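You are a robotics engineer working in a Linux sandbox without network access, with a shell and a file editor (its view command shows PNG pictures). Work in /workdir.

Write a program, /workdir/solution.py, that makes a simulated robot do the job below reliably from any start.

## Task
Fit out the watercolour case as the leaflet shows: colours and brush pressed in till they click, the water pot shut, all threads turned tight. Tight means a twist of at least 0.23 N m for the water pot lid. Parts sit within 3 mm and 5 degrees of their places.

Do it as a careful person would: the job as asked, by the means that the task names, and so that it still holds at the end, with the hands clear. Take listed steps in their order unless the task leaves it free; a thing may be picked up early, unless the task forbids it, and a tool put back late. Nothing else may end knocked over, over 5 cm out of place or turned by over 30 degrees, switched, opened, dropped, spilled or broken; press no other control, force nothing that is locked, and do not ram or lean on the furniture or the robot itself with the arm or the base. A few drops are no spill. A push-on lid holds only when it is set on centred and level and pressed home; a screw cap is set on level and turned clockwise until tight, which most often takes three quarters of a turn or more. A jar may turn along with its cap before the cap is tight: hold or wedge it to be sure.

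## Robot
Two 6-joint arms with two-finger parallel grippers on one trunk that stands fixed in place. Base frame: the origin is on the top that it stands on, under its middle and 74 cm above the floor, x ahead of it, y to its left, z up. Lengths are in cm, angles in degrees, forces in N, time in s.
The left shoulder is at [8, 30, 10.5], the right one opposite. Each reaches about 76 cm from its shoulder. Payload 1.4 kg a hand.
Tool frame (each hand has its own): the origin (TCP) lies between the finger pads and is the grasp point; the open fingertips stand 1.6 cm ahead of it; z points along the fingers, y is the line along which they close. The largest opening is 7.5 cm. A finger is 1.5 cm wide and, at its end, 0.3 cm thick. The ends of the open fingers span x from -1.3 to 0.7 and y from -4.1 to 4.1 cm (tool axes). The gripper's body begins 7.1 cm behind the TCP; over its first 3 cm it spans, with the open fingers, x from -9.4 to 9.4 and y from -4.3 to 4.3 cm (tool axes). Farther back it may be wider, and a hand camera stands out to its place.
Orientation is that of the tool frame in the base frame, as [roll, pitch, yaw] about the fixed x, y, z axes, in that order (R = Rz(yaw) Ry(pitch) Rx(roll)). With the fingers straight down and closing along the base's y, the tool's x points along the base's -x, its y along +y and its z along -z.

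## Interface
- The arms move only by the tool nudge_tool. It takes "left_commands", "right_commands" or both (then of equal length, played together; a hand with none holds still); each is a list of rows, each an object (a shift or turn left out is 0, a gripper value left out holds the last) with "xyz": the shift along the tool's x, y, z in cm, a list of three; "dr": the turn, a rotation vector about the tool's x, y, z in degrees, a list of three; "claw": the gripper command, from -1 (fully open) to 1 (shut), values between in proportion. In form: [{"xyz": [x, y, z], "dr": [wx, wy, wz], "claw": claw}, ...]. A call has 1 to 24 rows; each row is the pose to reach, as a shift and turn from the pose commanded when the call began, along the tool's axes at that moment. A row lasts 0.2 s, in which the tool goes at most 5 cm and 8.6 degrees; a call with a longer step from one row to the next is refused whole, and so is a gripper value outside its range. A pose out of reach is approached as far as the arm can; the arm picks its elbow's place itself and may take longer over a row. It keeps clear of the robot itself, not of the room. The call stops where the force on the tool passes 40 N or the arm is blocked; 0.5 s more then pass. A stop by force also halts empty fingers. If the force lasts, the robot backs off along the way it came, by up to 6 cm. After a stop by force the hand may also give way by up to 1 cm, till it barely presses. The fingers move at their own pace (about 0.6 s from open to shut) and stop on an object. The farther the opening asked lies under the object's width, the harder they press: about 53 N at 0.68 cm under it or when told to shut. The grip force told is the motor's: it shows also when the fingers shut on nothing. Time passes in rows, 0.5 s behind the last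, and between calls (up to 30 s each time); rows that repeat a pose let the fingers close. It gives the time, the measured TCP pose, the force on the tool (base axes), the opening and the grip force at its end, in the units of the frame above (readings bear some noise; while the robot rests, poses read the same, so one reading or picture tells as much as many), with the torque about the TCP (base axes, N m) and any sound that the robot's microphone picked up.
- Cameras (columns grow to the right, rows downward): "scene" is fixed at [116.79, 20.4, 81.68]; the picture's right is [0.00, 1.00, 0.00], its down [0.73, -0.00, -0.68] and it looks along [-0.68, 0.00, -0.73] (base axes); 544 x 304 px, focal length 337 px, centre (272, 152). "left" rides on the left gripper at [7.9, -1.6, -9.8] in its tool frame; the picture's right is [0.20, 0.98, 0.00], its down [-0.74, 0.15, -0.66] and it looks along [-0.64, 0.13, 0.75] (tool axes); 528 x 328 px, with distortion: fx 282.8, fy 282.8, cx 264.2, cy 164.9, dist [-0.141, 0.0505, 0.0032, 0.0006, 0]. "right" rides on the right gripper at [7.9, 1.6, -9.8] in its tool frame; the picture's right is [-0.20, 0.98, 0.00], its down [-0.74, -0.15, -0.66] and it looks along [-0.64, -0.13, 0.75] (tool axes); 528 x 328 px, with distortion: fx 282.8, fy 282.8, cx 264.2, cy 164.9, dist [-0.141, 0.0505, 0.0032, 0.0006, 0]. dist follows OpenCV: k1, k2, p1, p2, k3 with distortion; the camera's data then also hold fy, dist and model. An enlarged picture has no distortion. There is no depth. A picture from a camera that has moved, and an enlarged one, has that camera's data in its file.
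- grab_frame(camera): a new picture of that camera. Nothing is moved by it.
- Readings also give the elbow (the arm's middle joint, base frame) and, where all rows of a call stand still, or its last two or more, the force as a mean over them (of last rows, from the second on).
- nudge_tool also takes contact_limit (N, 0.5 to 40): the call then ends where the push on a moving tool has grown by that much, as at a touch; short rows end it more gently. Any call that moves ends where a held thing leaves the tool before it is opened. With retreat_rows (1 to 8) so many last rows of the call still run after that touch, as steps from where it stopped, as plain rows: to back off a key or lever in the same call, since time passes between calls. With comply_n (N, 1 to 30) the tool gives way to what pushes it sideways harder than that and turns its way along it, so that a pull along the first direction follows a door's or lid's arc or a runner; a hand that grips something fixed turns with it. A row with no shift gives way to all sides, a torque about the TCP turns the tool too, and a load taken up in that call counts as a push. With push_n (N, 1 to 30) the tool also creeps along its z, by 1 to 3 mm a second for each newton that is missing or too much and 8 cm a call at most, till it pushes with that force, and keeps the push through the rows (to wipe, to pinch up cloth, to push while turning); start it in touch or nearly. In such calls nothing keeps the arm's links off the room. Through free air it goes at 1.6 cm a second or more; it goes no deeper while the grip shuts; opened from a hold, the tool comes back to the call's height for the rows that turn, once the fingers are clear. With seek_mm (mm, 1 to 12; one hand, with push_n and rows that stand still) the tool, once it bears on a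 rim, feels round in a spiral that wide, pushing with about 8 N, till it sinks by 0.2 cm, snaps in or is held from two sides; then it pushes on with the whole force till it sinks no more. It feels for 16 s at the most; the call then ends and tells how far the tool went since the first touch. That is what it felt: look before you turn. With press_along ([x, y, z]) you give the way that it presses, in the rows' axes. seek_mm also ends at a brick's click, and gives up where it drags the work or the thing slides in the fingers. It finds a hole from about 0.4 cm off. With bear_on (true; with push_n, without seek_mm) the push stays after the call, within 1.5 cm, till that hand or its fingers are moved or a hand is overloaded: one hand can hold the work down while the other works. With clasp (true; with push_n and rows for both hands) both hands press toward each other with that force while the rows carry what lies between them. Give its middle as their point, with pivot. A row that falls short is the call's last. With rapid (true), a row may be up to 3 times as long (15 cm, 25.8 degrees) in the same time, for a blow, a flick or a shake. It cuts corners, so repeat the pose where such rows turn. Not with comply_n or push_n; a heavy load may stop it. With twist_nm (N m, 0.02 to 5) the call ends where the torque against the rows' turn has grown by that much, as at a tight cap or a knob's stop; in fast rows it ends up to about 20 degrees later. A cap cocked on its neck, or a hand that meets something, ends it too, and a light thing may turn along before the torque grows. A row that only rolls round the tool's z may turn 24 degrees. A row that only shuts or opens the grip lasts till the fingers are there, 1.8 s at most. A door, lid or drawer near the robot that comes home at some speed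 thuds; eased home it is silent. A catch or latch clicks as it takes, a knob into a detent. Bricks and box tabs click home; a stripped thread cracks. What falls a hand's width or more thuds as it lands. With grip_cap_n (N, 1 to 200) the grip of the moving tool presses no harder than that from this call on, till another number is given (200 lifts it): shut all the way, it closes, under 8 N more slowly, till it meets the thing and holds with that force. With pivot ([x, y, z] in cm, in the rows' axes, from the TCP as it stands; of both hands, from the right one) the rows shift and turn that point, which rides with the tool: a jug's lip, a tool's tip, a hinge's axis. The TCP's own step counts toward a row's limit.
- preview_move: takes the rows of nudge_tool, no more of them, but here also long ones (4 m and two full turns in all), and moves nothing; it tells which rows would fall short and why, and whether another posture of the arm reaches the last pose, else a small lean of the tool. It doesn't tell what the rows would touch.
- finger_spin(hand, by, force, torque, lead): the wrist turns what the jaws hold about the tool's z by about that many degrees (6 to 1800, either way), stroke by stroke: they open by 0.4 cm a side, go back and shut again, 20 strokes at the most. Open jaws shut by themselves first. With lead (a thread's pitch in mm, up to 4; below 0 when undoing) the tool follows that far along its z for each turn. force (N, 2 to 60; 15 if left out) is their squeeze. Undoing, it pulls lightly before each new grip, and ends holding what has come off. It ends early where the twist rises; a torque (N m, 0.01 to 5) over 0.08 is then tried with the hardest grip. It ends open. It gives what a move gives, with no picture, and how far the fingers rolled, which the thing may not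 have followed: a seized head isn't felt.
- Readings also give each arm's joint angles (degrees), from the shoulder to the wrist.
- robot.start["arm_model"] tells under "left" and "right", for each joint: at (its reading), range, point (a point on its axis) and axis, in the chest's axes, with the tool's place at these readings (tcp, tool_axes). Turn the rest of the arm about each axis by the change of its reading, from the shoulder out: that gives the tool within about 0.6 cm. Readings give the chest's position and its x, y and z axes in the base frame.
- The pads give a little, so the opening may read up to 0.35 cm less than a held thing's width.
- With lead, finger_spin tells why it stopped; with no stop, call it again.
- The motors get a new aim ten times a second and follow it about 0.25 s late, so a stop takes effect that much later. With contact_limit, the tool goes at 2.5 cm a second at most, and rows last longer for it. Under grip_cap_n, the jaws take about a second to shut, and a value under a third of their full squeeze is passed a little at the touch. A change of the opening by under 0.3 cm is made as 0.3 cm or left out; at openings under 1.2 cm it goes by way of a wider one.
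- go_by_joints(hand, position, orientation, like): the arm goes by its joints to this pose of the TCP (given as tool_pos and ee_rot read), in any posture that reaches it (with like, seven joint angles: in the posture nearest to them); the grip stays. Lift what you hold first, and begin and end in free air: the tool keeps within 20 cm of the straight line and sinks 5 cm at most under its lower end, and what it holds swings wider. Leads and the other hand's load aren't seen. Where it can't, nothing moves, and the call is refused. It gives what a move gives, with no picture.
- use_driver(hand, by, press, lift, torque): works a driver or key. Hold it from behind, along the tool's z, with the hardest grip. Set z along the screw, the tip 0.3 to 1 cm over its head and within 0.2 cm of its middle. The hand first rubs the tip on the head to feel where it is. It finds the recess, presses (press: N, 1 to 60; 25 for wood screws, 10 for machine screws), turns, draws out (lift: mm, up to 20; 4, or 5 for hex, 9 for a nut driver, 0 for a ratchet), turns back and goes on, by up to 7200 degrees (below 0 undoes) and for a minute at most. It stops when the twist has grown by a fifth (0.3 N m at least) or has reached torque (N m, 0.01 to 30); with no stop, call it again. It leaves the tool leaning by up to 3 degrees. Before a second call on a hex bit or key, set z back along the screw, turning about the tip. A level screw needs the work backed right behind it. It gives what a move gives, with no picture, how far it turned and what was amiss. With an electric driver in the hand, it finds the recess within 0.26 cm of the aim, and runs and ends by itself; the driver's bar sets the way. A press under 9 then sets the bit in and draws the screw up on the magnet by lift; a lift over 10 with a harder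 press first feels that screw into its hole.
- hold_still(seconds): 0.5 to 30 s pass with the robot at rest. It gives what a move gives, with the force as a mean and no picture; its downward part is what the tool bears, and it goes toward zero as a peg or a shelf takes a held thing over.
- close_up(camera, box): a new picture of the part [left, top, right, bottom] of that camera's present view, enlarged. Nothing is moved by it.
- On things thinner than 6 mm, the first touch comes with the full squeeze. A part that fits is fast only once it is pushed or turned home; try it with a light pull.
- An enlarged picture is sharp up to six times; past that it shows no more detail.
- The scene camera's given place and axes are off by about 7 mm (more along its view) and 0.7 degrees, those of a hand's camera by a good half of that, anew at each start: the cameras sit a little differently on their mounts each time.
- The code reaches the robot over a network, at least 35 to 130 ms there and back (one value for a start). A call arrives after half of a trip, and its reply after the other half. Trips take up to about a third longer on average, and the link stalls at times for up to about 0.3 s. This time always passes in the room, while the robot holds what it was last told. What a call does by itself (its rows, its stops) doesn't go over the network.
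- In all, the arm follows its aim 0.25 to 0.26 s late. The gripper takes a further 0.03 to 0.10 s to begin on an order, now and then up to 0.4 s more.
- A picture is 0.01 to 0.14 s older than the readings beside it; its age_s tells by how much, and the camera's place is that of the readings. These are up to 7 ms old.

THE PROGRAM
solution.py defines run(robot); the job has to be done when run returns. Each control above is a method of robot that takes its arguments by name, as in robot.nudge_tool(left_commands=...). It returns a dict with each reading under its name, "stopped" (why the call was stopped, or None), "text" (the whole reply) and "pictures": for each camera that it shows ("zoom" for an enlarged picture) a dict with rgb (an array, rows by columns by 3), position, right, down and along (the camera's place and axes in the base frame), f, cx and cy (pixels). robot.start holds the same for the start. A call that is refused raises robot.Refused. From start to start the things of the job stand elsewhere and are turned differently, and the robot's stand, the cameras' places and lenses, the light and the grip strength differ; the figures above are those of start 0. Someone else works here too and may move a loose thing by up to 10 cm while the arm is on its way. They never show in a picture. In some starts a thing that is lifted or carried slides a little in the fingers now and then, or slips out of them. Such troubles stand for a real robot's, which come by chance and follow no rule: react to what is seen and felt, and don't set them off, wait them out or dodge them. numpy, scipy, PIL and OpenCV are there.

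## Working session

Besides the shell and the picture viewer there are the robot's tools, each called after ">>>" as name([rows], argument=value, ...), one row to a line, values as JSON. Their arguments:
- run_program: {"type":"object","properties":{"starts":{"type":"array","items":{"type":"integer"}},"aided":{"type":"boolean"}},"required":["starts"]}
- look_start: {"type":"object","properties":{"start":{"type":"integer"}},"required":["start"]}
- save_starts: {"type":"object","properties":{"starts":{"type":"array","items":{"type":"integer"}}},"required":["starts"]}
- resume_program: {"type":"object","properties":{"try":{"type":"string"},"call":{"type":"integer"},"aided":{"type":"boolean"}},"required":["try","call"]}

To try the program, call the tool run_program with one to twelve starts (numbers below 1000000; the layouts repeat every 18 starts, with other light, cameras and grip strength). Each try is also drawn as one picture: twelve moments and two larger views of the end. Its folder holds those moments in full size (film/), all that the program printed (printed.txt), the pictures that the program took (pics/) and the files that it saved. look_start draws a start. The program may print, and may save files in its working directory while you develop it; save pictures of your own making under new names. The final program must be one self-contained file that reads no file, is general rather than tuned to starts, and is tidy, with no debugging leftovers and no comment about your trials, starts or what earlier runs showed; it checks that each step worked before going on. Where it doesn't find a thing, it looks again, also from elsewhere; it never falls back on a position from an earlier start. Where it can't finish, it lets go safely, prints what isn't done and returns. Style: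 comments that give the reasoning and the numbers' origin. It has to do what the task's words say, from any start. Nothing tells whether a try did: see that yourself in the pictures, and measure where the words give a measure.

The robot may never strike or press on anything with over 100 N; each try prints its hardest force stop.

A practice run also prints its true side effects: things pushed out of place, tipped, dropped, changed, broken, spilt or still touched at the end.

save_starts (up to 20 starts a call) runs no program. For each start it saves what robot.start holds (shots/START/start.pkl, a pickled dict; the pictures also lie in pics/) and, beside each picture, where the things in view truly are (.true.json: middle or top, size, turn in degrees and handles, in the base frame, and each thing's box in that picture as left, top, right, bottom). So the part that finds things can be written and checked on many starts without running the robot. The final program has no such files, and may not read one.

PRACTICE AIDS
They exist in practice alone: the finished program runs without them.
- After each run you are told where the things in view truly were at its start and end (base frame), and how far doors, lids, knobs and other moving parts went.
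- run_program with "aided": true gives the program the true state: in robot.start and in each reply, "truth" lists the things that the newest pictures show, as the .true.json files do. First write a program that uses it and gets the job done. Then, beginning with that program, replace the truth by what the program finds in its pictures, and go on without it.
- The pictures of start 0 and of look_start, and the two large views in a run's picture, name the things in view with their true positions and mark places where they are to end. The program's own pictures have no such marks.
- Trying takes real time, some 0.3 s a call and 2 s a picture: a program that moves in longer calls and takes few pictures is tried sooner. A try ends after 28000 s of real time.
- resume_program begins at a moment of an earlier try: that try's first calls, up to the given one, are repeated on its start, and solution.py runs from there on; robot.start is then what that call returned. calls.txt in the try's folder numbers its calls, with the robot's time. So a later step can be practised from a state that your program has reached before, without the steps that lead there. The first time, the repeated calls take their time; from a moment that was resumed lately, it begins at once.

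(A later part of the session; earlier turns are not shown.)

```bash
cd /workdir && cat src/i_job.py
```

```text
# ======================================================================================
# The job
# ======================================================================================

CLOCKWISE = np.arange(0, -360, -10)  # azimuths of the tool as it turns the lid
LID_GRASP = grasp(0.0, 0.0, 0.3)
# The second hand holds the pot low and a little from below, with its fingertips 1.2 cm past the
# axis. That keeps it over 1 cm from the first, however that is turned.
POT_GRASP = tool(1.2 * UP, 0, 102) @ pose(p=(0, 0, -0.4))
STAND_OFF = pose(p=(0, 0, -10))  # where the second hand waits, from its hold on the pot
TIGHT = 0.46  # N m: twice the 0.23 that is asked, as friction puts the reading off by up to 0.15


class Job(Handler):
    def __init__(self, robot):
        super().__init__(robot)
        self.tight, self.clicks_before = False, 0

    # ---------------------------------------------------------------- into the case

    def clicked(self):
        return self.robot.clicks > self.clicks_before

    def press(self, forces):
        """Press down ever harder, till the click."""
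        for force in forces:
            if self.clicked() or self.hand.bear([-force * UP] * 2):
                break
        self.hand.relax()

    def lay_in(self, name, seats, depth):
        """Fetch a part and lower it into one of its seats (poses in the case's frame), which begin
        that much higher. It ends with the part there, still held."""
        hand, (G, widths) = self.hand, grasps_of(name)
        poses = (self.things["case"] @ seats[:2, None] @ G).reshape(-1, 4, 4)
        possible = self.costs(poses, widths.min() + self.RELEASE, [name]) < np.inf
        if not possible.any():
            raise Trouble(f"the place of the {name} is out of reach")
        # A hand that leans little sees and presses best.
        steepest = max(np.resize(tilt_of(G), len(possible))[possible].min() + 11, 31)
        seat = seats[self.fetch(name, lambda: self.things["case"] @ seats, steepest)]

        def target(rise):
            return shifted(self.things["case"] @ seat @ inv(self.in_hand), rise * UP)

        for _ in range(4):
            aimed = target(0)
            if not self.hover(aimed):
                raise Trouble(f"the hand can't bring the {name} to its place")
            self.look()
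            self.see_load(self.view)
            if not self.see_case(self.view):
                self.look_at_case()
                aimed = target(0)
                self.hover(aimed)
            if norm(target(0)[:3, 3] - aimed[:3, 3]) < 1:
                break
        if self.costs(target(0)[None], hand.opening + self.RELEASE, [name])[0] == np.inf:
            raise Trouble(f"the hand has no room at the place of the {name}")
        hand.settle(target(depth + 1.6), 0.2)
        for _ in range(3):
            hand.settle(target(depth + 0.4), 0.07)
            view = hand.look()
            self.see_load(view)
            self.see_case(view)
            if norm((target(0) - hand.pose)[:2, 3]) < 0.1:
                break
        self.clicks_before = self.robot.clicks
        hand.follow(hand.line(target(0)), 0.2)
        # A light push to each side in turn lets it slide off the lead-in; a firmer one, off the rim.
        # Nothing guides the brush lengthwise, so that is only pushed across.
        for push, count in ((1.5, 4), (3.0, 8)):
            if not self.clicked():
                angles = [90, 270] if name == "brush" else [0, 180, 90, 270, 45, 225, 135, 315][:count]
                sides = push * heading(yaw_of(self.things["case"]) + np.repeat(angles, 2))
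                hand.bear(np.r_[sides, [[0, 0, 0]]] - 3 * UP)
            off = (hand.pose - target(0))[:3, 3]  # the well's walls keep it within 0.25 cm
            if self.clicked() or off[2] < 0.5 * depth and norm(off[:2]) < 0.35:
                return seat
        raise Trouble(f"the {name} doesn't go into its place")

    def press_on_top(self, name, point):
        """Press a part that lies in its place with the shut fingertips."""
        hand = self.hand
        T = touches(point, *grid(np.arange(0, 360, 15), np.arange(0, 41, 5), [0]))
        cost = self.costs(T, 0, [name])
        hand.grip = 1
        if cost.min() == np.inf or not self.hover(T[cost.argmin()]):
            raise Trouble(f"the fingertips don't reach the {name}")
        hand.settle(shifted(T[cost.argmin()], 0.6 * UP), 0.15)
        hand.follow(hand.line(shifted(T[cost.argmin()], -0.2 * UP)), 0.15)
        self.press((5, 14, 19, 24, 30))
        self.rise()

    def press_brush(self, seat):
        """It clicks only within 0.25 cm of its place, and a camera that looks along it can't tell
        that for sure. So if it doesn't, ease it up, shift it between the clips and press again."""
        for along in (0, 0.3, -0.3, 0.6, -0.6):
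            if along:
                T = seat @ level(along, 0) @ inv(self.in_hand)
                self.hand.settle(shifted(T, 0.4 * UP), 0.1)
                self.hand.follow(self.hand.line(T), 0.2)
            self.press((8, 13, 19))
            if self.clicked():
                return

    def click_in(self, name):
        """Press a colour into its well, or the brush into its clips."""
        if name == "brush":
            seat = self.lay_in(name, level(*BRUSH_SEAT)[None], CLIP_TOP - BRUSH_SEAT[2])
            self.press_brush(self.things["case"] @ seat)
        else:
            seat = self.lay_in(name, level(*WELLS[name], np.array([0, 180])), BOARD[2] - WELLS[name][2])
            self.press((8, 13, 18, 23))
        self.let_go()
        self.things[name] = self.things["case"] @ seat
        if not self.clicked():
            self.press_on_top(name, carry(self.things[name], UP * HEIGHTS[name]))
        if not self.clicked():
            raise Trouble(f"the {name} doesn't click")
        self.seated.add(name)

    def press_again(self):
        """If one of the parts has popped out since, press them in turn till it has clicked again."""
        parts = [name for name in ORDER + ["brush"] if name in self.seated]
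        for name in parts:
            if self.robot.clicks < len(parts):
                self.clicks_before = self.robot.clicks
                self.look_at_case()
                self.press_on_top(name, carry(self.things[name], UP * HEIGHTS[name]))

    def seat_pot(self):
        name = "shut pot"
        if self.held:  # it hangs askew after the twisting; the table squares it
            self.set_down(self.free_spots(name))
        seat = self.lay_in(name, level(*RING, np.arange(0, 360, 30)), RING_TOP - RING[2])
        self.hand.bear([-5 * UP] * 2)
        self.hand.relax()
        self.let_go()
        # Nothing clicks here, so look. A pot that stood on the ring would be 1.1 cm higher or 0.5 cm off.
        self.look()
        self.see_case(self.view)
        self.things[name] = self.things["case"] @ seat
        fit = fit_round(self.view, self.things[name], name, (0.6, 0.6, 0.6, 0, 0, 0), 14)
        off = carry(inv(self.things[name]), fit.T[:3, 3])
        DEBUG(self, ('seat', fit.share, *off))
        if fit.share < 0.5 or norm(off[:2]) > 0.45 or off[2] > 0.6:
            if fit.share >= 0.5:
                self.things[name] = fit.T
            raise Trouble("the pot doesn't stand in its ring")
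        self.seated.add(name)

    # ---------------------------------------------------------------- the lid

    def ready_other_hand(self):
        """Calibrate the other arm too. Both arms see the case, which ties their maps together."""
        self.tuck()
        with self.other_hand() as hand:
            hand.frame = np.eye(4)
            try:
                case = self.calibrate()[2]
            finally:
                self.tuck()
        self.look_at_case()
        frame = upright(self.things["case"]) @ inv(case)
        span = norm(carry(frame, WAIST[hand.side]) - WAIST[self.hand.side])
        if abs(span - norm(WAIST["left"] - WAIST["right"])) > 1.5 or abs(yaw_of(frame)) > 14:
            raise Trouble("the arms disagree on where the case is")
        hand.frame = frame

    def turns_at(self, pot, without):
        """The longest run of azimuths through which the hand can turn the lid of a pot at this pose."""
        poses = pot @ level(0, 0, LID_SHUT, CLOCKWISE) @ LID_GRASP
        possible = self.costs(poses, 2 * LID_RADIUS + self.OPEN, without) < np.inf
        lengths = np.cumprod([np.roll(possible, -k) for k in range(len(possible))], axis=0).sum(0)
        return CLOCKWISE[lengths.argmax()] + CLOCKWISE[:lengths.max()]

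    def fetch_upright(self, name, goals):
        """Take a round thing with the fingers straight down; its azimuth then counts as the tool's."""
        self.fetch(name, goals, 1)
        self.in_hand = self.in_hand @ level(0, 0, 0, yaw_of(inv(self.in_hand) @ pose(FINGERS_DOWN)))

    def regrip_lid(self, lids):
        """Open the fingers, turn back through these poses of the lid, and grip it at the first."""
        hand = self.hand
        hand.set_opening(2 * LID_RADIUS + self.OPEN)
        hand.follow(inverse(hand.base, lids[::-1] @ LID_GRASP))
        hand.settle(lids[0] @ LID_GRASP, 0.12)
        hand.set_opening(0)
        if abs(hand.opening - self.width) > 0.3:
            raise Trouble("the grip missed the lid")

    def set_lid_on(self, azimuth):
        """The lid has 0.1 cm of play on the neck, less than the hand may miss by, and it doesn't slide on
        the rim. So it comes down leaning, till its low edge hangs beside the neck. That edge draws the
        light pot along by 1.2 cm, which centres it, while the lid swings down level."""
        hand, sides = self.hand, np.arange(0, 360, 30)[:, None]
        # How far that edge is outside the neck and below its rim, and the lean: over, down, in, and the swing.
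        out, below, lean = np.r_[[[0.9, -0.5, 25], [0.9, 0.55, 25]],
                                 np.linspace([-0.6, 0.55, 25], [-1.2, 0.45, 0], 11)].T
        ways = (level(*self.things["pot"][:2, 3], POT_HEIGHT, sides) @ level(NECK_RADIUS + out, 0, -below)
                @ pose(rot(1, lean)) @ level(-NECK_RADIUS, 0, 0, azimuth - sides) @ inv(self.in_hand))
        ends = (ways[:, -1] @ self.in_hand)[:, :3, 3] * [1, 1, 0] + 0.5 * UP
        room = np.min([distance(ends, o) for o in self.space(without=["pot"]).obstacles], axis=0)
        cost = self.costs(ways[:, 1], hand.opening, ["pot"]) + self.costs(ways[:, -1], hand.opening, ["pot"])
        over, down, hooked, *swing = ways[np.argmin(cost + 5 * np.maximum(POT_RADIUS + 1.5 - room, 0))]
        hand.settle(over, 0.15)
        hand.follow(hand.line(down), 0.15)
        hand.follow(hand.line(hooked), 0.1)
        hand.follow(inverse(hand.base, np.array(swing)), 0.25)

    def screw_lid(self):
        """Set the lid on the pot and run it down its thread. It ends with the fingers still on it."""
        hand = self.hand
        if "pot" not in self.things:
            self.search("pot")

        def turns(pot):
            return self.turns_at(level(*pot[:2, 3]), ["pot", "lid"])

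        if len(turns(self.things["pot"])) < 14:
            spots = self.free_spots("pot").reshape(-1, 12, 4, 4)
            room = np.array([len(turns(spot[0])) for spot in spots])
            spots = spots[room >= min(room.max(), 16)].reshape(-1, 4, 4)
            self.fetch("pot", lambda: spots)
            self.set_down(spots)

        def lid_at(height, azimuth):
            return level(*self.things["pot"][:2, 3], height, azimuth)

        self.fetch_upright("lid", lambda: lid_at(LID_SET, CLOCKWISE[::3]))
        for _ in range(3):
            azimuths = turns(self.things["pot"])[1:-1]
            if len(azimuths) < 7:
                raise Trouble("no room to turn the lid")
            # Lower down than this, the lid hides the pot.
            self.travel(inverse(hand.base, lid_at(11.5, azimuths[0]) @ inv(self.in_hand)))
            if self.refind("pot"):
                break
        else:
            raise Trouble("the pot doesn't stay in its place")
        self.see_load(self.view)
        hand.move(lid_at(LID_SET + 2.5, azimuths[0]) @ inv(self.in_hand))
        self.see_load(hand.look())
        self.set_lid_on(azimuths[0])
        self.round = ["shut pot"]
        try:
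            self.run_down(azimuths)
        except Trouble:
            self.let_go()
            raise
        finally:
            self.lost_at["shut pot"] = self.things.pop("pot")[:3, 3]
            self.things.pop("lid", None)
        self.held, self.in_hand = "shut pot", self.in_hand @ level(0, 0, -LID_SHUT)

    def run_down(self, azimuths):
        """The thread takes a turn and a half. Pressed down with 16 N, the pot stands still for that
        and then slips round on the table, at about 0.12 N m."""
        hand, turned = self.hand, 0
        while turned < 640:
            if turned:
                height = max(LID_SET - PITCH * turned / 360, LID_SHUT)
                self.regrip_lid(level(*(hand.pose @ self.in_hand)[:2, 3], height, azimuths))
                self.in_hand = inv(LID_GRASP)
            hand.bear([-6 * UP])
            way = level(*(hand.pose @ self.in_hand)[:3, 3], azimuths[1:]) @ inv(self.in_hand)
            if hand.follow(inverse(hand.base, way), press=16):
                raise Trouble("turning the lid was stopped: " + hand.reply["stopped"])
            hand.relax()
            turned += azimuths[0] - azimuths[-1]
            if (hand.pose @ self.in_hand)[2, 3] > LID_SET + 0.05:
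                return  # it seems to ride on the rim, 0.3 cm higher, and would fall off if it were let go

    def lift_by_lid(self):
        """If the thread has taken, the pot comes along. One that stays behind shows clear of the lid
        and of the picture's edge from 8 cm up and 1.5 cm back, or from 4 and 3."""
        self.rise(2)
        back, up = grid(np.arange(0, 3.1, 0.5), [8, 6, 4])
        Q = inverse(self.hand.base, upright(self.hand.pose @ self.in_hand) @ level(back, 0, up) @ inv(self.in_hand))
        awkward = (self.hand.room(Q) < 3) | (self.space().gap(Q) < 2)
        self.travel(Q[np.argmin(np.abs(back + 0.4 * up - 4.7) + 9 * awkward)])
        self.round = ["pot"]
        self.look()
        if "pot" in self.seen:
            self.held, self.round, self.in_hand = "lid", ["lid", "pot"], self.in_hand @ level(0, 0, LID_SHUT)
            raise Trouble("the lid's thread has not taken")
        self.round = ["shut pot"]

    def meeting(self):
        """A pose of the pot in the air where the other hand can hold it, and the azimuths through
        which this one can turn its lid. So high up, the wrist needs the pot to lean a little."""
        x, y, z, turn, lean = grid(np.arange(24, 47, 4), np.arange(-28, 29, 4), [9, 12, 15], [-20, 0, 20], [10, 20, 30])
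        feet = np.c_[x, y, z]
        out, across = (bearing(feet - WAIST[hand.side]) for hand in (self.hand, self.other))
        pots = pose(rot(2, out) @ rot(1, -lean) @ rot(2, across + turn - out), feet)
        with self.other_hand():
            cost = self.costs(pots @ POT_GRASP, 7.5, ["other arm"]) + self.costs(pots @ POT_GRASP @ STAND_OFF, 7.5, [])
        lids = pots @ level(0, 0, LID_SHUT, out - across - turn)
        cost += self.costs(lids @ LID_GRASP, 2 * LID_RADIUS + self.OPEN, ["other arm"])
        cost += (lean / 20) ** 2 + 0.03 * norm(feet - self.hand.pose[:3, 3], axis=1)
        cost[self.over_table(feet) < 2] = np.inf
        for k in np.argsort(cost)[:40]:
            azimuths = self.turns_at(pots[k], ["other arm"])
            if cost[k] < np.inf and len(azimuths) >= 14:
                return pots[k], azimuths[len(azimuths) // 2 - 6:][:12]
        raise Trouble("no room for both hands at the pot")

    def tighten(self):
        """The table can't hold the pot against the twist that is asked, so the other hand does."""
        hand, (pot, azimuths) = self.hand, self.meeting()

        def twist_read():
            return hand.reply[hand.side + "_moment"] @ pot[:3, 2]

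        with self.other_hand() as other:
            other.grip = -1
            self.travel(inverse(other.base, pot @ POT_GRASP @ STAND_OFF))
        try:
            self.travel(inverse(hand.base, pot @ level(0, 0, 0, azimuths[0]) @ inv(self.in_hand)))
            self.see_load(hand.look())
            # A turn in free air shows how much of the twist that is read is the wrist's own friction.
            hand.move(pot @ level(0, 0, 0, azimuths[1]) @ inv(self.in_hand))
            friction = twist_read()
            pot[:3, 3] = (hand.pose @ self.in_hand)[:3, 3]
            other.settle(pot @ POT_GRASP @ pose(p=(0, 0, -4)), 0.3)
            other.settle(pot @ POT_GRASP, 0.25)
            other.set_opening(0)
            DEBUG(self, ('gripped', friction))
            if not -0.45 < other.opening - 2 * POT_RADIUS < 0.25:
                raise Trouble("the other hand missed the pot")
            for stroke in range(8):
                if stroke:
                    self.regrip_lid(hand.pose @ self.in_hand @ level(0, 0, LID_SHUT, azimuths[1:] - azimuths[-1]))
                    self.in_hand = inv(level(0, 0, LID_SHUT) @ LID_GRASP)
                start = hand.pose @ self.in_hand
                # The twist grows by about 0.06 N m in each of these steps, and by 0.3 at the thread's end.
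                for angle in np.arange(4, azimuths[1] - azimuths[-1] + 1, 4):
                    if hand.follow(inverse(hand.base, start @ level(0, 0, 0, -angle) @ inv(self.in_hand))):
                        raise Trouble("tightening was stopped: " + hand.reply["stopped"])
                    DEBUG(self, (angle, twist_read() - friction))
                    if twist_read() - friction >= TIGHT:
                        self.tight = True
                        break
                hand.relax()
                if self.tight:
                    return
            raise Trouble("the lid doesn't get tight")
        finally:
            if hand.grip < 1:  # a mishap between two strokes: the pot must not fall
                hand.set_opening(0)
            with self.other_hand():
                other.set_opening(7.5)
                if norm(other.pose[:3, 3] - pot[:3, 3]) < 8:
                    other.move(other.pose @ STAND_OFF)
                self.tuck()

    def shut_pot(self):
        name = "shut pot"
        if name in self.round and self.held != name:  # after a mishap: see whether the lid is still on
            self.round = ROUND
            with contextlib.suppress(Trouble):
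                self.search(name, "pot")
            self.round = ["lid", "pot"] if "pot" in self.things else [name]
        if self.tight:
            return
        if self.held != name:
            if name in self.round:
                self.fetch_upright(name, lambda: self.free_spots(name))
            else:
                self.screw_lid()
            self.lift_by_lid()
        self.tighten()

    # ---------------------------------------------------------------- the whole

    def recover(self):
        """Get the hand clear after a step has failed."""
        self.robot.hold_still(seconds=0.5)
        self.hand.aim = None
        self.still_held()
        if self.hand.pose[2, 3] < 8:
            self.rise()

    def attempt(self, step, *arguments):
        """Do a step, and again if it fails; tells whether it worked."""
        for failures in range(6):
            try:
                if failures in (2, 4) and self.held:  # it may sit otherwise than it seems to; a fresh grip mends that
                    self.set_down(self.free_spots(self.held))
                step(*arguments)
                return True
            except Exception as trouble:  # a fit that breaks down must not leave a part in the hand either
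                print(f"{step.__name__}: {trouble}")
                DEBUG(self, trouble)
                with contextlib.suppress(Trouble):
                    self.recover()
        return False

    def clear_off(self):
        if self.held:
            self.set_down(self.free_spots(self.held))
        self.tuck()


def run(robot):
    job = Job(robot)
    if not job.attempt(job.survey):
        print("Not done: the case was not found, so nothing is fitted.")
        return
    # What fails at first gets a second turn, when the table is emptier.
    for name in 2 * ORDER + 2 * ["brush"]:
        if name not in job.seated:
            job.attempt(job.click_in, name)
    job.attempt(job.press_again)
    if job.attempt(job.ready_other_hand) and job.attempt(job.shut_pot):
        job.attempt(job.seat_pot)
    job.attempt(job.clear_off)
    undone = [name for name in ORDER + ["brush", "shut pot"] if name not in job.seated]
    if job.robot.clicks < len(job.seated - {"shut pot"}):
        print("Not done: a part has come unclicked.")
    if not job.tight:
        print("Not done: the pot's lid is not on tight.")
    print("Not in place: " + ", ".join(undone) if undone else "All parts are in place.")


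def DEBUG(*a): pass
```

```bash
cd /workdir && sed -n 1,400p runs/079_start514/calls.txt | grep -v -E "nudge_tool$|grab_frame$|close_up$|hold_still$" | head; awk '{$1="";$2="";$3=""; print}' runs/079_start514/calls.txt | sort | uniq -c | sort -rn | head; cat src/f_hand.py
```

```text
14 5.4 s go_by_joints
16 8.3 s go_by_joints
54 59.5 s preview_move
61 68.6 s preview_move
82 94.3 s preview_move
90 106.4 s preview_move
105 123.8 s preview_move
115 134.0 s preview_move
134 156.0 s preview_move
147 172.7 s preview_move
    347    nudge_tool
     68    grab_frame
     29    preview_move
     24    close_up
     14    hold_still
      3    go_by_joints


# ======================================================================================
# Moving a hand. The joints stop short of their aim by their friction, and the motors' readings
# are off by some degrees; both are learnt while the program runs.
# ======================================================================================

def plain(values):
    return [float(v) for v in values]


# What sets the true arm apart from its readings, with the likely values and their spreads: each
# joint's zero, the sag of four joints under gravity, each joint's play, the camera's mount (shift
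# and turn), and the stand (height, roll, pitch). The waist's zero only turns the whole map.
ZERO, SAG, PLAY, MOUNT, STAND = (slice(a, b) for a, b in itertools.pairwise((0, 6, 10, 16, 22, 25)))
LIKELY = np.r_[[0] * 6, [0.3] * 4, -0.14, -0.06, -0.02, -0.11, -0.14, -0.1, [0] * 9]
SPREAD = np.r_[0, [2.5] * 5, [0.6] * 4, [0.1] * 6, [0.35] * 3, [0.5] * 3, 0.4, 0.7, 0.7]
HOME = np.array([0.0, 25, 75, 80, 0, 0])  # the posture that the arms start in
STIFFNESS = np.radians([80, 80, 80, 10, 10, 10])  # N m for a degree of each joint, from touches


def gravity_levers(q):
    """The weight's torque on shoulder, elbow, wrist pitch and wrist yaw, scaled to about 1."""
    shoulder, elbow, wrist, T = links(pose(), q)
    hand, out = carry(T, [-4.4, 0, -11]), heading(q[..., 0])
    s, e, w, h = ((p * out).sum(-1) for p in (shoulder, elbow, wrist, hand))
    return np.stack([(h + 0.7 * w + 1.2 * e - 2.9 * s) / 100, (h + 0.7 * w - 1.7 * e) / 50, (h - w) / 12,
                     ((hand - wrist) * np.cross(UP, out)).sum(-1) / 6], -1)


def joint_errors(errors, read, sense):
    """True less read joint angles; sense tells which way each joint has moved last."""
    result = errors[ZERO] + errors[PLAY] * sense + 0 * read
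    result[..., 1:5] += errors[SAG] * gravity_levers(read)
    return result


def true_base(errors, side):
    """Where the arm with these errors has to stand for its TCP to be read right in the home
    posture, as it is on this robot."""
    height, roll, pitch = errors[STAND]
    base = pose(p=WAIST[side]) @ twist([0, 0, height, roll, pitch, 0])
    off = forward(base, HOME + joint_errors(errors, HOME, 0)) - forward(pose(p=WAIST[side]), HOME)
    return shifted(base, -off[:3, 3] * [1, 1, 0])


class Link:
    """The robot's controls. Any reply may bring sounds, and brings the readings of both hands."""

    def __init__(self, robot):
        self.robot, self.start, self.hands = robot, robot.start, []
        self.clicks = 0  # how many parts are clicked in: one snaps as it goes home, and pops if it comes out

    def __getattr__(self, control):
        def call(**arguments):
            try:
                reply = getattr(self.robot, control)(**arguments)
            except self.robot.Refused as refusal:
                raise Trouble(f"the robot refused: {refusal}")
            heard = "".join(line for line in reply["text"].splitlines() if line.startswith("heard"))
            self.clicks += heard.count("snap") + heard.count("click") - heard.count("pop")
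            for hand in self.hands:
                if hand.side + "_joint angles" in reply:
                    hand.take(reply)
            return reply
        return call


class Hand:
    def __init__(self, robot, side):
        self.robot, self.side = robot, side
        self.errors, self.nominal = LIKELY.copy(), pose(p=WAIST[side])
        self.frame = np.eye(4)  # from this arm's map to the one in use
        # How far each joint trails its aim when it has moved up, and down.
        self.lag = np.array([[0.4, 1.05, 0.9, 1.3, 1.1, 0.95], [0.4, 1.4, 1.2, 1.3, 1.1, 0.95]])
        self.aim, self.read, self.sense = None, None, np.zeros(6)
        self.take(robot.start)
        robot.hands.append(self)
        self.mount = inv(self.read_pose) @ View(robot.start["pictures"][side]).T
        self.grip = 1 - self.opening / 3.75

    def take(self, reply):
        """Note the readings of a reply."""
        self.reply, before = reply, self.read
        turn = Rotation.from_euler("xyz", reply[self.side + "_ee_rot"], degrees=True).as_matrix()
        self.read_pose = pose(turn, reply[self.side + "_tool_pos"])
        j, s = reply[self.side + "_joint angles"], MIRROR[self.side]
        self.read = np.array([s * j[0], j[1], j[3], j[4], s * (j[5] - 90), s * j[6]])
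        fine = inverse(self.nominal, self.read_pose)  # the pose is told with more digits
        if np.abs(fine - self.read).max() < 0.2:
            self.read = fine
        if before is not None:
            self.sense = np.clip(self.sense + (self.read - before) / 0.12, -1, 1)
        self.opening = reply[self.side + "_gripper_width"]

    @property
    def base(self):
        return self.frame @ true_base(self.errors, self.side)

    @property
    def q(self):
        """The true joint angles."""
        return self.read + joint_errors(self.errors, self.read, self.sense)

    @property
    def pose(self):
        return forward(self.base, self.q)

    def camera(self, errors, read, sense):
        true = read + joint_errors(errors, read, sense)
        return forward(self.frame @ true_base(errors, self.side), true) @ self.mount @ twist(errors[MOUNT])

    def fit(self, sights, split):
        """The errors with which these sights of the case (readings, senses, its pose in the camera's
        frame) agree best, if it was moved before the one numbered split. Gives the misfit, split,
        the errors, and the case's first and last pose."""
        read, sense, seen = (np.array(column) for column in zip(*sights))
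        ends = (self.camera(self.errors, read, sense) @ seen)[[0, -1]]
        ends, count = level(ends[:, 0, 3], ends[:, 1, 3], 0, yaw_of(ends)), len(LIKELY)

        def unpack(x):
            dx, dy, turn = x[count:].reshape(2, 3).T
            cases = (ends @ level(dx, dy, 0, turn))[(np.arange(len(sights)) >= split).astype(int)]
            return LIKELY + SPREAD * x[:count], cases

        def misses(x):
            errors, cases = unpack(x)
            off = untwist(inv(cases) @ self.camera(errors, read, sense) @ seen)
            scatter = [0.1, 0.1, 0.1, 0.25, 0.25, 0.25]  # of the case's pose in one picture
            return np.r_[x[:count], x[count:] / 100, (off / scatter).ravel()]

        result = least_squares(misses, np.zeros(count + 6), loss="soft_l1")
        errors, cases = unpack(result.x)
        return result.cost + 8 * (split > 0), split, errors, cases[0], cases[-1]

    def look(self):
        """A picture, with the camera's true pose."""
        view = View(self.robot.grab_frame(camera=self.side)["pictures"][self.side])
        view.T = self.camera(self.errors, self.read, self.sense)
        return view

    def anchor(self):
        """Rows count from the commanded pose, which can't be read: set it to a known one. The robot
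        refuses that close to its other hand; the readings then have to do, till learn finds them off."""
        T = self.read_pose
        angles = Rotation.from_matrix(T[:3, :3]).as_euler("xyz", degrees=True)
        with contextlib.suppress(Trouble):
            self.robot.go_by_joints(hand=self.side, position=plain(T[:3, 3]), orientation=plain(angles),
                                    like=plain(self.reply[self.side + "_joint angles"]))
        self.aim = T

    def command(self, aims):
        """Command the motors to these angles in turn; tells why it stopped, if it did."""
        if self.aim is None:
            self.anchor()
        poses, way = forward(self.nominal, np.clip(aims, LOWEST + 0.3, HIGHEST - 0.3)), []
        for a, b in zip([self.aim, *poses], poses):
            step = untwist(inv(a) @ b)
            count = int(max(norm(step[:3]) / 4.9, norm(step[3:]) / 8.4)) + 1  # a row's limits
            way += list(between(a, b, np.arange(1, count + 1) / count))
        for k in range(0, len(way), 24):
            part = way[k:k + 24]
            rows = [{"xyz": plain(s[:3]), "dr": plain(s[3:]), "claw": float(np.clip(self.grip, -1, 1))}
                    for s in untwist(inv(self.aim) @ np.array(part))]
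            stopped = self.robot.nudge_tool(**{self.side + "_commands": rows})["stopped"]
            self.aim = None if stopped else part[-1]
            if stopped:
                return stopped
        return None

    @property
    def aims(self):
        """The angles that the motors are commanded to."""
        if self.aim is None:
            self.anchor()
        aims = inverse(self.nominal, self.aim)
        return self.read if np.isnan(aims).any() else aims

    def lags(self, q):
        """The same in this posture: the shoulder's friction grows with the weight that it bears."""
        return self.lag * [1, 0.3 + 1.17 * abs(gravity_levers(q)[0]), 1, 1, 1, 1]

    def follow(self, way, pace=1.0, press=0.0):
        """Move through these true postures, each joint led by its lag and its play; with press,
        bear down with that force (N) on the way."""
        way = np.concatenate([self.q[None], np.atleast_2d(way)])
        poses = forward(self.base, way)
        steps = untwist(inv(poses[:-1]) @ poses[1:])
        # At pace 1 a row takes three quarters of its limits, and turns no joint by over 8 degrees.
        rows = np.max([norm(steps[:, :3], axis=1) / 3.6, norm(steps[:, 3:], axis=1) / 6.5,
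                       np.abs(np.diff(way, axis=0)).max(1) / 8], axis=0)
        # The real joints differ from the model's by the base's shift, most of all at a stretch. If that
        # difference changes by over 0.7 degrees a row, the hand strays from its readings by centimetres.
        drift = np.nan_to_num(np.abs(np.diff(inverse(self.nominal, poses) - way, axis=0)), nan=1.5).max(1)
        rows = np.r_[0, np.cumsum(np.maximum(rows / pace, drift / 0.4) + 1e-6)]
        marks = np.linspace(0, rows[-1], int(rows[-1]) + 2)[1:]
        at, sense, moved, aims = self.q, self.sense, np.zeros(6, bool), []
        for q in np.stack([np.interp(marks, rows, joint) for joint in way.T], -1):
            moves = np.abs(q - at) > 0.08
            sense, at, moved = np.where(moves, np.sign(q - at), sense), np.where(moves, q, at), moved | moves
            wanted = q - joint_errors(self.errors, q - joint_errors(self.errors, q, sense), sense)
            # A joint that is to stay is aimed at the middle of its friction, where it won't creep.
            up, down = self.lags(q)
            aims.append(wanted + np.where(moved, np.where(sense > 0, up, -down), (up - down) / 2))
            if press:
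                aims[-1] += self.strain(q, -press * UP)
        stopped = self.command(np.array(aims + aims[-1:]))
        self.sense = np.where(moved, sense, self.sense)
        self.miss = np.where(moved, wanted - self.read, 0)
        return stopped

    def learn(self):
        """After a move through free air, take in by how much the joints missed. Near its own body
        and at full stretch the robot departs from the command and takes long to come to rest; that
        says nothing about friction, and the commanded pose is then unknown."""
        if np.abs(self.miss).max() > 1.6:
            self.robot.hold_still(seconds=2)
            self.aim = None
        elif 35 < self.read[2] < 130:
            miss = 0.5 * np.clip(self.miss, -0.5, 0.5)
            self.lag = np.clip(self.lag + [miss * (self.sense > 0), -miss * (self.sense < 0)], 0.1, 2.5)

    def room(self, Q):
        """How far postures are from the joints' ends, and from an elbow so straight that it is unsteady."""
        real = inverse(self.nominal, forward(self.base, Q))
        return np.minimum(leeway(Q), np.nan_to_num(np.minimum(Q, real)[..., 2]) - 22)

    def reaches(self, poses):
        """Whether the robot would let the tool go through these poses."""
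        Q = inverse(self.base, poses)
        aims = forward(self.nominal, Q - joint_errors(self.errors, Q, 0))
        if self.aim is None:
            self.anchor()
        rows = [{"xyz": plain(s[:3]), "dr": plain(s[3:])} for s in untwist(inv(self.aim) @ aims)]
        return "every row is in reach" in self.robot.preview_move(**{self.side + "_commands": rows})["text"]

    def line(self, goal):
        """The postures on the TCP's straight way to a pose."""
        step = untwist(inv(self.pose) @ goal)
        count = int(max(norm(step[:3]), norm(step[3:]) / 3)) + 1
        way = inverse(self.base, between(self.pose, goal, np.arange(1, count + 1) / count))
        if leeway(way).min() < 0:
            raise Trouble("the way leaves the arm's reach")
        return way

    def move(self, goal, pace=0.5):
        """Go straight to a pose, through free air."""
        if self.follow(self.line(goal), pace):
            raise Trouble("the hand met something: " + self.reply["stopped"])
        self.learn()

    def settle(self, goal, within=0.1):
        """The same, and again until the TCP is that near; tells how near it got. A joint that sticks
        may then jump by a degree or two, so each further try asks for less."""
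        for slack in (1, 1, 1.3, 2, 3, 3):
            self.move(goal)
            if norm(self.pose[:3, 3] - goal[:3, 3]) < slack * within:
                break
        return norm(self.pose[:3, 3] - goal[:3, 3])

    def strain(self, q, forces):
        """A joint is a spring: how far past its place it is to be aimed for a force (N, base axes)."""
        return np.degrees(forces @ jacobian(self.base, q)[:3]) / 100 / STIFFNESS

    def bear(self, forces):
        """With the tool on something, exert these forces in turn, over and above the joints' friction."""
        beyond = self.strain(self.q, np.array(forces))
        return self.command(self.read + beyond + np.clip(beyond / 0.3, -1, 1) * self.lags(self.q).mean(0))

    def relax(self):
        """Stop pressing."""
        self.command(self.read + (self.lag[:1] - self.lag[1:]) / 2)

    def set_opening(self, opening):
        self.grip = 1 - opening / 3.75
        self.command([self.aims])
```

```bash
cd /workdir && cat src/h_job.py
```

```text
# ======================================================================================
# Taking things and setting them down
# ======================================================================================

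def grasp(azimuth, tilt, height):
    """Tool poses in a thing's frame: the pads on its middle, the fingertips this high over its foot."""
    T = tool(np.zeros(3), azimuth, tilt)
    lowest = (carry(T, FINGER[:, :3])[..., 2] - FINGER[:, 3]).min(-1)
    T[..., :3, 3] = -carry(T, [0, 0, 0.95])
    T[..., 2, 3] = height - lowest
    return T


def grasps_of(name):
    """The ways to grip a thing: tool poses in its frame, and its width between the fingers."""
    tilts = np.arange(-25, 56, 5)
    if name in COLOURS:
        # A block goes 0.5 cm into its well, and the fingertips have to stay clear of the board.
        azimuth, tilt = grid([0, 90, 180, 270], tilts)
        return grasp(azimuth, tilt, 0.9), np.where(azimuth % 180, BLOCK[0], BLOCK[1])
    if name == "brush":
        # The hand may also lean round its axis, till the lower finger nears the board.
        azimuth, tilt, lean = grid([0, 180], tilts, [0, -13, 13, -26, 26])
        axis = pose(p=UP * BRUSH_RADIUS)
        return axis @ pose(rot(0, lean)) @ inv(axis) @ grasp(azimuth, tilt, 0.12), 0 * tilt + 2 * BRUSH_RADIUS
    azimuth, tilt = grid(np.arange(0, 360, 15), tilts)
    if name == "pot":
        return grasp(azimuth, tilt, 2.0), 0 * tilt + 2 * POT_RADIUS
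    return grasp(azimuth, tilt, HEIGHTS[name] - LID_HEIGHT + 0.3), 0 * tilt + 2 * LID_RADIUS


def touches(point, azimuth, tilt, roll):
    """Tool poses in which the shut fingertips rest on a point."""
    T = tool(np.zeros(3), azimuth, tilt, roll)
    tips = carry(T, [[x, y, 1.45] for x in (-0.35, 0.55) for y in (-0.25, 0.25)])
    T[..., :3, 3] = point - np.concatenate([tips[..., :2].mean(-2), tips[..., 2:].min(-2)], -1)
    return T


def tilt_of(T):
    return lean_of(T @ pose(FINGERS_DOWN))


class Handler(World):
    OPEN, RELEASE = 1.6, 0.7  # how much wider than a thing the fingers are to take it, and to let go
    RISE = 4.0  # the height over a grasp from which the camera sees the thing out of the fingers' shade
    # Strokes that draw a thing nearer: how far the fingertips reach past its far edge, and lengths.
    # On a block's top they slip about as easily as it slides, and it tips if they get near its front.
    HOOKS, NUDGES = ((1.5, [4, 8, 12]), (1.0, [4, 8, 12]), (0.5, [3])), ((-0.5, [1.5]), (-1.1, [1.0]))

    def __init__(self, robot):
        super().__init__(robot)
        self.width, self.refused = 0.0, []  # what the fingers read on the thing; tool poses that didn't work
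        self.leaflet_moved = False

    def costs(self, poses, opening, without):
        """How awkward it is to bring the tool down to these poses; infinite where it can't be done."""
        Q = inverse(self.hand.base, np.array([poses, shifted(poses, self.RISE * UP)]))
        room = self.hand.room(Q).min(0)
        fine, coarse = np.full((2, len(poses)), -1.0)
        space = self.space(opening, without, loaded=False)
        fine[room > 2], coarse[room > 2] = np.minimum(*(space.gaps(q[room > 2]) for q in Q))
        # Costly are a joint within 20 degrees of its end, a gap under 3 cm (0.7 at the fingertips), a
        # leaning hand, and an elbow folded past 120 degrees, which brings the hand near the body.
        cost = (np.maximum(1 - room / 20, 0) ** 2 * 3 + np.maximum(1 - coarse / 3, 0) ** 2 * 4
                + np.maximum(1 - fine / 0.7, 0) * 2 + (tilt_of(poses) / 35) ** 2
                + np.maximum(Q[0, :, 2] / 20 - 6, 0) ** 2)
        refused = np.zeros(len(poses), bool)
        for T in self.refused:
            off = (poses - T)[:, :3]
            refused |= (norm(off[..., 3], axis=1) < 1) & (norm(off[..., :3], axis=(1, 2)) < 0.3)
        return np.where((fine > 0.1) & (coarse > 0.5) & ~refused, cost, np.inf)

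    def plan(self, name, goals, steepest=90):
        """The best grasp with which a thing can be taken and also set down at one of the goals."""
        G, widths = grasps_of(name)
        cost = np.full(len(G), np.inf)
        for width in set(widths):
            ways = np.flatnonzero((widths == width) & (tilt_of(G) <= steepest))
            pick = self.costs(self.things[name] @ G[ways], width + self.OPEN, [name])
            order = np.argsort(pick)[:np.isfinite(pick).sum()]
            if name in ROUND:  # it can be set down turned any way, so the two best azimuths of each tilt will do
                slopes = G[ways[order], 2, 0]
                order = order[np.tril(np.isclose(slopes, slopes[:, None])).sum(1) <= 2]
            ways, pick = ways[order], pick[order]
            if len(ways):
                place = self.costs((goals @ G[ways, None]).reshape(-1, 4, 4), width + self.RELEASE, [name])
                cost[ways] = pick + 1.5 * place.reshape(len(ways), -1).min(1)
        return (G[cost.argmin()], widths[cost.argmin()]) if cost.min() < np.inf else None

    def best_goal(self, goals, steepest=90):
        """The goal that the thing in the hand is set down at most easily, if any."""
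        poses = goals @ inv(self.in_hand)
        cost = self.costs(poses, self.hand.opening + self.RELEASE, [self.held])
        cost[tilt_of(poses) > steepest + 4] = np.inf
        cost += 0.02 * norm(poses[:, :3, 3] - self.hand.pose[:3, 3], axis=1)
        return cost.argmin() if cost.min() < np.inf else None

    def free_spots(self, name, radius=4.5):
        """Poses on the bare table, with that much room, where the hand can reach straight down."""
        waist = WAIST[self.hand.side] * [1, 1, 0]
        out, angle = grid(np.arange(22, 41, 3), np.arange(-110, 111, 6))
        spots = waist + out[:, None] * heading(angle)
        spots = spots[self.over_table(spots) > 2.5]
        reach = 9.5 if name == "brush" else 0
        obstacles = self.space(without=[name]).obstacles + [MAST] + sum(COLUMNS.values(), [])
        room = np.min([distance(spots + 0.5 * UP, o) for o in obstacles], axis=0) - reach
        ease = np.minimum(room, radius + 2) - 0.1 * np.abs(norm(spots - waist, axis=1) - 31)
        chosen = []
        for k in np.argsort(-ease):
            if room[k] > min(radius, room.max() - 1) and all(norm(spots[k] - p) > 5 for p in chosen):
                chosen.append(spots[k])
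        return np.array([level(x, y, 0, yaw) for x, y, _ in chosen[:8] for yaw in range(0, 360, 30)])

    def hover(self, T):
        """Go to the place above a pose; tells whether the robot will let the tool down from there."""
        over = shifted(T, self.RISE * UP)
        if leeway(inverse(self.hand.base, over)) >= 0:
            self.travel(inverse(self.hand.base, over))
            if self.hand.reaches(np.array([over, T])):
                return True
        self.refused.append(T)
        return False

    def refind(self, name, within=1.2):
        """Find a thing precisely, in a new picture; tells whether it is about where it was thought to be."""
        before = self.things[name]
        self.look()
        if name not in self.seen:
            # It is pale or partly hidden, perhaps: lay its outline on its place, and beside that.
            spread = (1, 1, 0, 0, 0, 6)
            if name in COLOURS and before[2, 3] > 0.5:  # on the case it may lean on the edge of a well
                spread = (0.5, 0.5, 0.3, 12, 12, 6)
            least = 0.3 if name == "brush" else 0.5  # a third of the brush may lie outside the picture
            for T in [before, *shifted(before, 0.8 * heading(np.arange(0, 360, 60)))]:
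                fit = (fit_block(self.view, T, spread, 10) if name in COLOURS else
                       fit_brush(self.view, T, spread, 10) if name == "brush" else
                       fit_round(self.view, T, name, spread, 10))
                if fit.share >= least and (name not in COLOURS or COLOURS[paint_of(self.view, fit.T).argmin()] == name):
                    reverse = fit.T @ level(HANDLE_END + BRUSH_ENDS[0], 0, 0, 180)
                    self.things[name] = reverse if name == "brush" and shows_hair(self.view, reverse) else fit.T
                    break
                least = 0.75
            else:
                self.things[name] = before
                self.search(name)
                return False
        # Of the poses that look alike, keep the one that the grasp was planned for.
        after = self.things[name]
        turn = yaw_of(after) - yaw_of(before)
        turn = wrap(turn, 180) if name in COLOURS else wrap(turn) if name == "brush" else 0
        self.things[name] = after @ level(0, 0, 0, yaw_of(before) + turn - yaw_of(after))
        return norm(after[:3, 3] - before[:3, 3]) < within and abs(turn) < 8

    def approach(self, name, G):
        """Find a thing precisely and hover over the tool pose G of its frame; tells whether all is as planned."""
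        top = carry(self.things[name], UP * HEIGHTS[name])
        sight = carry(self.things[name] @ G, CAMERA_IN_TOOL[self.hand.side]) + self.RISE * UP - top
        if sight[2] > 0.5 * norm(sight):
            # At a stretch, postures disagree by up to 2 cm; what is seen from this one holds for this one.
            return self.hover(self.things[name] @ G) and self.refind(name, 2.2)
        # From a hand that leans far the camera only grazes the table, so look from higher up first.
        return self.face(top) and self.refind(name) and self.hover(self.things[name] @ G)

    def pick(self, name, G, width):
        hand = self.hand
        hand.grip = 1 - (width + self.OPEN) / 3.75
        if not self.approach(name, G):
            return
        T = self.things[name] @ G
        if self.costs(T[None], width + self.OPEN, [name])[0] == np.inf:
            return
        if hand.settle(shifted(T, min(HEIGHTS[name], 3.0) * UP), 0.2) > 0.6 or hand.settle(T, 0.18) > 0.6:
            self.refused.append(T)
            raise Trouble(f"the fingers don't get round the {name}")
        hand.set_opening(0)
        if not -0.45 < hand.opening - width < 0.25:
            if name == "brush" and self.things[name][2, 3] < BOARD[2]:
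                # One picture hardly tells whether it lies on its rest or on the table. Fingers that
                # stop early have met the rest; fingers that shut have passed over a brush on the table.
                self.brush_height = self.things[name][2, 3] = REST_HEIGHT * (hand.opening > width)
                if norm((self.things.get("rest", self.things[name]) - self.things[name])[:2, 3]) < 2:
                    self.things.pop("rest", None)  # it is noted anew with the brush, if that lies on it
            hand.set_opening(width + self.OPEN)
            raise Trouble(f"the grip missed the {name}")
        # The closing fingers have squared it and drawn it to their middle.
        off = untwist(inv(G) @ inv(self.things.pop(name)) @ hand.pose)
        self.held, self.in_hand, self.width = name, inv(G @ twist(off * [1, 0, 1, 0, 1, 0])), hand.opening
        if name == "brush":
            self.brush_height = 0.0
        self.rise()

    def rise(self, by=RISE):
        self.hand.move(shifted(self.hand.pose, by * UP))

    def let_go(self):
        name, hand = self.held, self.hand
        self.things[name], self.held = hand.pose @ self.in_hand, None
        hand.set_opening(hand.opening + 0.15 + self.RELEASE)
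        self.rise()

    def still_held(self):
        """Whether the fingers still read the thing's width; if not, note where it was lost."""
        if self.held and self.hand.opening < self.width - 0.6:
            self.lost_at[self.held], self.held = self.hand.pose[:3, 3] * [1, 1, 0], None
        return self.held is not None

    def see_load(self, view):
        """Things slide in the fingers at times."""
        name = self.held
        if not self.still_held():
            raise Trouble(f"the {name} has slipped out")
        if name == "brush":
            # The end of its red handle, the last five points of the outline, shows how far it has slid.
            fit = fit_brush(view, self.hand.pose @ self.in_hand, (0.7, 0.05, 0.1, 0, 3, 0.7), 30)
            if fit.share > 0.3 and fit.agree[-5:].sum() >= 2:
                self.in_hand = inv(self.hand.pose) @ fit.T
        else:
            in_hand, strength = find_in_hand(view, self.hand.pose, name, self.in_hand)
            if strength > 0.35:
                self.in_hand = in_hand

    def set_down(self, spots):
        """Set the thing in the hand on the table, at one of these poses. If it sits so askew that
        the hand can't bring it down level, it is set on an edge, and falls flat."""
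        name, hand = self.held, self.hand
        for lean in (0, 0, 0, 10, 20, 30, 45):
            goals = (spots[:, None] @ [twist([0, 0, 2 * np.sin(np.radians(lean)), *(angle * self.in_hand[1, :3])])
                                       for angle in {lean, -lean}]).reshape(-1, 4, 4)
            k = self.best_goal(shifted(goals, 0.4 * UP))  # the fingers may have gripped it quite low
            if k is not None and self.hover(goals[k] @ inv(self.in_hand)):
                self.look()
                self.see_load(self.view)
                if self.best_goal(shifted(goals[k:k + 1], 0.4 * UP)) is not None:
                    hand.settle(shifted(goals[k] @ inv(self.in_hand), 0.8 * UP), 0.3)
                    hand.follow(hand.line(shifted(goals[k] @ inv(self.in_hand), -0.15 * UP)), 0.15)
                    self.let_go()
                    self.things[name] = upright(self.things[name])
                    return
        raise Trouble(f"no place to set the {name} down")

    def plan_drag(self, name, strokes):
        """How to draw a thing that can't be gripped to a better place: a tool pose in which the back
        of the shut fingers lies over its far edge, and the shift. None if there is no way."""
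        waist, at = WAIST[self.hand.side], self.things[name][:3, 3]
        obstacles = self.space(without=[name]).obstacles + [MAST] + sum(COLUMNS.values(), [])
        aslant, tilt, roll = grid(np.arange(-30, 31, 7.5), [0, 10, 20, 30, 36, 42, *range(48, 73, 3)], [-90, 90])
        slope = np.tan(np.radians(79 - tilt))  # of their back: the fingers thicken by 11 degrees
        # Where there is a choice, keep off a full stretch: there the hand is up to 2 cm from its readings.
        for ease, (past, lengths) in itertools.product((8, 0), strokes if name != "brush" else ()):
            sink = np.clip(past * slope, 0, HEIGHTS[name] - 0.6)
            # Its way has to be bare, and to end nearer to where the arm works best, 35 cm out.
            length, angle = grid(lengths, bearing(at - waist) + np.arange(0, 360, 10))
            shifts = -length[:, None] * heading(angle)
            ways = at + 0.5 * UP + shifts[:, None] * np.linspace(0.25, 1, 8)[:, None]
            room = np.min([distance(ways, o) for o in obstacles], axis=0)
            gain = abs(norm((at - waist)[:2]) - 35) - np.abs(norm((at + shifts - waist)[:, :2], axis=1) - 35)
            gain += 2 * (np.minimum(room[:, -1], 4) - min(4, *(distance(at + 0.5 * UP, o) for o in obstacles)))
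            fair = (room.min(1) > 2.4) & (self.over_table(at + shifts) > -1) & (gain > 0.3 * length)
            for k in np.flatnonzero(fair)[np.argsort(-gain[fair])]:
                # The point that will meet the edge lies in line with the thing's middle.
                toward = heading(angle[k] - yaw_of(self.things[name]))
                edge = LID_RADIUS if name in ROUND else np.abs(toward) @ BLOCK / 2
                meets = at + HEIGHTS[name] * UP + np.outer(edge + past - sink / slope, heading(angle[k]))
                tips = meets + sink[:, None] * (heading(angle[k] + aslant) / slope[:, None] - UP)
                T = touches(tips, angle[k] + aslant, tilt, roll)
                Q = inverse(self.hand.base, shifted(T, self.RISE * UP))
                cost = self.costs(T, 0, [name]) + (aslant / 15) ** 2 + np.abs(Q[:, 5] - self.hand.q[5]) / 100
                cost[self.hand.room(Q) < ease] = np.inf
                for part in (0.25, 0.5, 0.75, 1):
                    cost[cost < np.inf] += self.costs(shifted(T[cost < np.inf], part * shifts[k]), 0, [name]) / 2
                if cost.min() < np.inf:
                    # Fingertips that ride over it must not get to its near edge, where they would
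                    # flip it; so one stroke goes only the first part of the way.
                    return T[cost.argmin()], shifts[k] * np.clip(past + 2 * edge - 1, 1.5, length[k]) / length[k]
        return None

    def drag(self, name, T, shift):
        hand, at = self.hand, self.things[name][:3, 3]
        hand.grip = 1
        if not self.approach(name, inv(self.things[name]) @ T):
            return
        T = shifted(T, self.things[name][:3, 3] - at)
        if leeway(inverse(hand.base, shifted(T, 1.6 * UP))) < 0 or self.space(0, [name]).gap(inverse(hand.base, T)) < 0:
            return
        hand.settle(shifted(T, 1.6 * UP), 0.25)
        # Where the fingertips can't get far below the edge, they have to bear on it. Elsewhere
        # 1 N, which lowers them by 0.4 cm, makes up for a hand that is higher than it seems.
        press = np.interp(carry(T, [0, 0, 1.45])[2], [0.9, 1.7], [1, 3])
        hand.follow(hand.line(T), 0.15, press)
        hand.follow(inverse(hand.base, between(T, shifted(T, shift), np.linspace(0.1, 1, 10))), 0.25, press)
        self.things[name] = shifted(self.things[name], shift)
        self.rise()

    def within_reach(self, name, strokes, without=()):
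        """Whether a thing could be gripped or drawn if those others were not there."""
        things, self.things = self.things, {n: T for n, T in self.things.items() if n not in without}
        try:
            return bool(self.plan(name, self.free_spots(name)) or self.plan_drag(name, strokes))
        finally:
            self.things = things

    def ease_leaflet_back(self):
        """Slide the leaflet's near end back, by the foot of its board. It turns about a point some
        22 cm past its middle, so 6 cm there turn it by 8 degrees and shift its middle by 3 cm."""
        hand, leaflet = self.hand, self.things["leaflet"]
        end = np.sign(carry(inv(leaflet), WAIST[hand.side])[0])
        inset, aslant, tilt, roll = grid([2, 4, 6], np.arange(-90, 91, 15), [0, 10, 20, 30], [-90, 0, 90, 180])
        starts = np.c_[end * (LEAFLET[0] / 2 - inset), 0 * inset - 2.6, 0 * inset + 1]
        T, shift = leaflet @ touches(starts, 90 + aslant, tilt, roll), 8.4 * leaflet[:3, 1]
        cost = self.costs(T, 0, []) + self.costs(shifted(T, shift), 0, ["leaflet"]) + 0.3 * inset
        hand.grip = 1
        if cost.min() == np.inf or not self.hover(T[cost.argmin()]):
            raise Trouble("the leaflet is in the way")
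        hand.settle(T[cost.argmin()], 0.3)
        self.leaflet_moved = True
        self.things["leaflet"] = leaflet @ level(-22 * end, 0, 0, 8 * end) @ level(22 * end, 0)
        hand.move(shifted(T[cost.argmin()], shift), 0.2)
        hand.move(shifted(hand.pose, self.RISE * UP - 0.4 * shift))
        self.see_leaflet()

    def put_aside(self, name, away_from):
        """Move a thing to a free spot, 15 cm from that point if there is one."""
        def spots():
            spots = self.free_spots(name)
            away = norm(spots[:, :3, 3] - away_from, axis=1)
            return spots[away > min(15, away.max() - 1)]

        self.fetch(name, spots)
        self.set_down(spots())

    def bring_within_reach(self, name):
        """Do one thing toward gripping what can't be gripped now: draw it nearer, or clear the way."""
        if plan := self.plan_drag(name, self.HOOKS):
            return self.drag(name, *plan)
        if self.face(self.things[name][:3, 3]) and not self.refind(name):
            return None  # it lies elsewhere, so plan anew
        at = self.things[name][:3, 3]
        near = {n: norm(T[:3, 3] - at) for n, T in self.things.items() if n in LOOSE and n not in {name, *self.seated}}
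        near = sorted((n for n in near if near[n] < 20), key=near.get)
        movable = [n for n in near if n != "brush" and self.within_reach(n, self.HOOKS)]
        for strokes in (self.HOOKS, self.NUDGES):
            if plan := self.plan_drag(name, strokes):
                return self.drag(name, *plan)
            if movable and self.within_reach(name, strokes, near):
                in_the_way = (n for n in movable if self.within_reach(name, strokes, [n]))
                return self.put_aside(next(in_the_way, movable[0]), at)
        if self.leaflet_moved or not self.within_reach(name, self.HOOKS + self.NUDGES, near + ["leaflet"]):
            raise Trouble(f"the {name} is out of reach")
        return self.ease_leaflet_back()

    def fetch(self, name, goals, steepest=90):
        """Get a thing into the hand such that it can be set at one of the poses that goals() gives,
        by way of the table if need be; gives that goal's number."""
        regrips = 0
        for _ in range(20):
            if self.held:
                k = self.best_goal(goals(), steepest) if self.held == name else None
                if k is not None:
                    return k
                if (regrips := regrips + 1) > 3:
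                    break
                self.set_down(self.free_spots(self.held))
            if name not in self.things:
                self.search(name)
            if plan := self.plan(name, goals(), steepest) or self.plan(name, self.free_spots(name)):
                self.pick(name, *plan)
            else:
                self.bring_within_reach(name)
        raise Trouble(f"the {name} can't be taken")
```

```bash
cd /workdir && grep -n go_by runs/079_start514/calls.txt; n=$(grep go_by runs/079_start514/calls.txt | tail -1 | cut -d' ' -f1); sed -n "$((n-14)),$((n+8))p" runs/079_start514/calls.txt; cat tmp/callpics.py
```

```text
14:14 5.4 s go_by_joints
16:16 8.3 s go_by_joints
334:334 395.0 s go_by_joints
320 380.2 s nudge_tool
321 381.4 s nudge_tool
322 382.4 s nudge_tool
323 382.5 s grab_frame
324 383.9 s nudge_tool
325 385.0 s nudge_tool
326 386.0 s nudge_tool
327 386.1 s grab_frame
328 387.6 s nudge_tool
329 390.0 s nudge_tool
330 391.1 s nudge_tool
331 392.1 s nudge_tool
332 393.1 s nudge_tool
333 394.2 s nudge_tool
334 395.0 s go_by_joints
335 395.8 s nudge_tool
336 396.8 s nudge_tool
337 398.3 s nudge_tool
338 401.8 s nudge_tool
339 401.9 s preview_move
340 403.1 s nudge_tool
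341 404.3 s nudge_tool
342 405.4 s nudge_tool
import sys,glob,os,cv2,numpy as np
run=sys.argv[1]; calls=[int(a) for a in sys.argv[2:]]
rows=[l.split() for l in open(f'runs/{run}/calls.txt') if l[0].isdigit()]
pc=[int(r[0]) for r in rows if r[3] in('grab_frame','close_up')]
files=sorted((f for f in glob.glob(f"runs/{run}/pics/*.png") if not os.path.basename(f).startswith("000")),key=lambda f:int(os.path.basename(f).split("_")[0]))
print(len(pc),len(files),[os.path.basename(f) for f in files[-2:]])
ims=[]
for c in calls:
    k=pc.index(c)+1
    f=[files[k-1]]; print(c,os.path.basename(f[0]))
    if not f: print('none',c,k); continue
    im=cv2.resize(cv2.imread(f[0]),(528,328)); cv2.putText(im,str(c),(5,20),0,0.7,(255,255,0),2); ims.append(im)
while len(ims)%3: ims.append(np.zeros_like(ims[0]))
cv2.imwrite('tmp/a.png',np.vstack([np.hstack(ims[i:i+3]) for i in range(0,len(ims),3)]))
```

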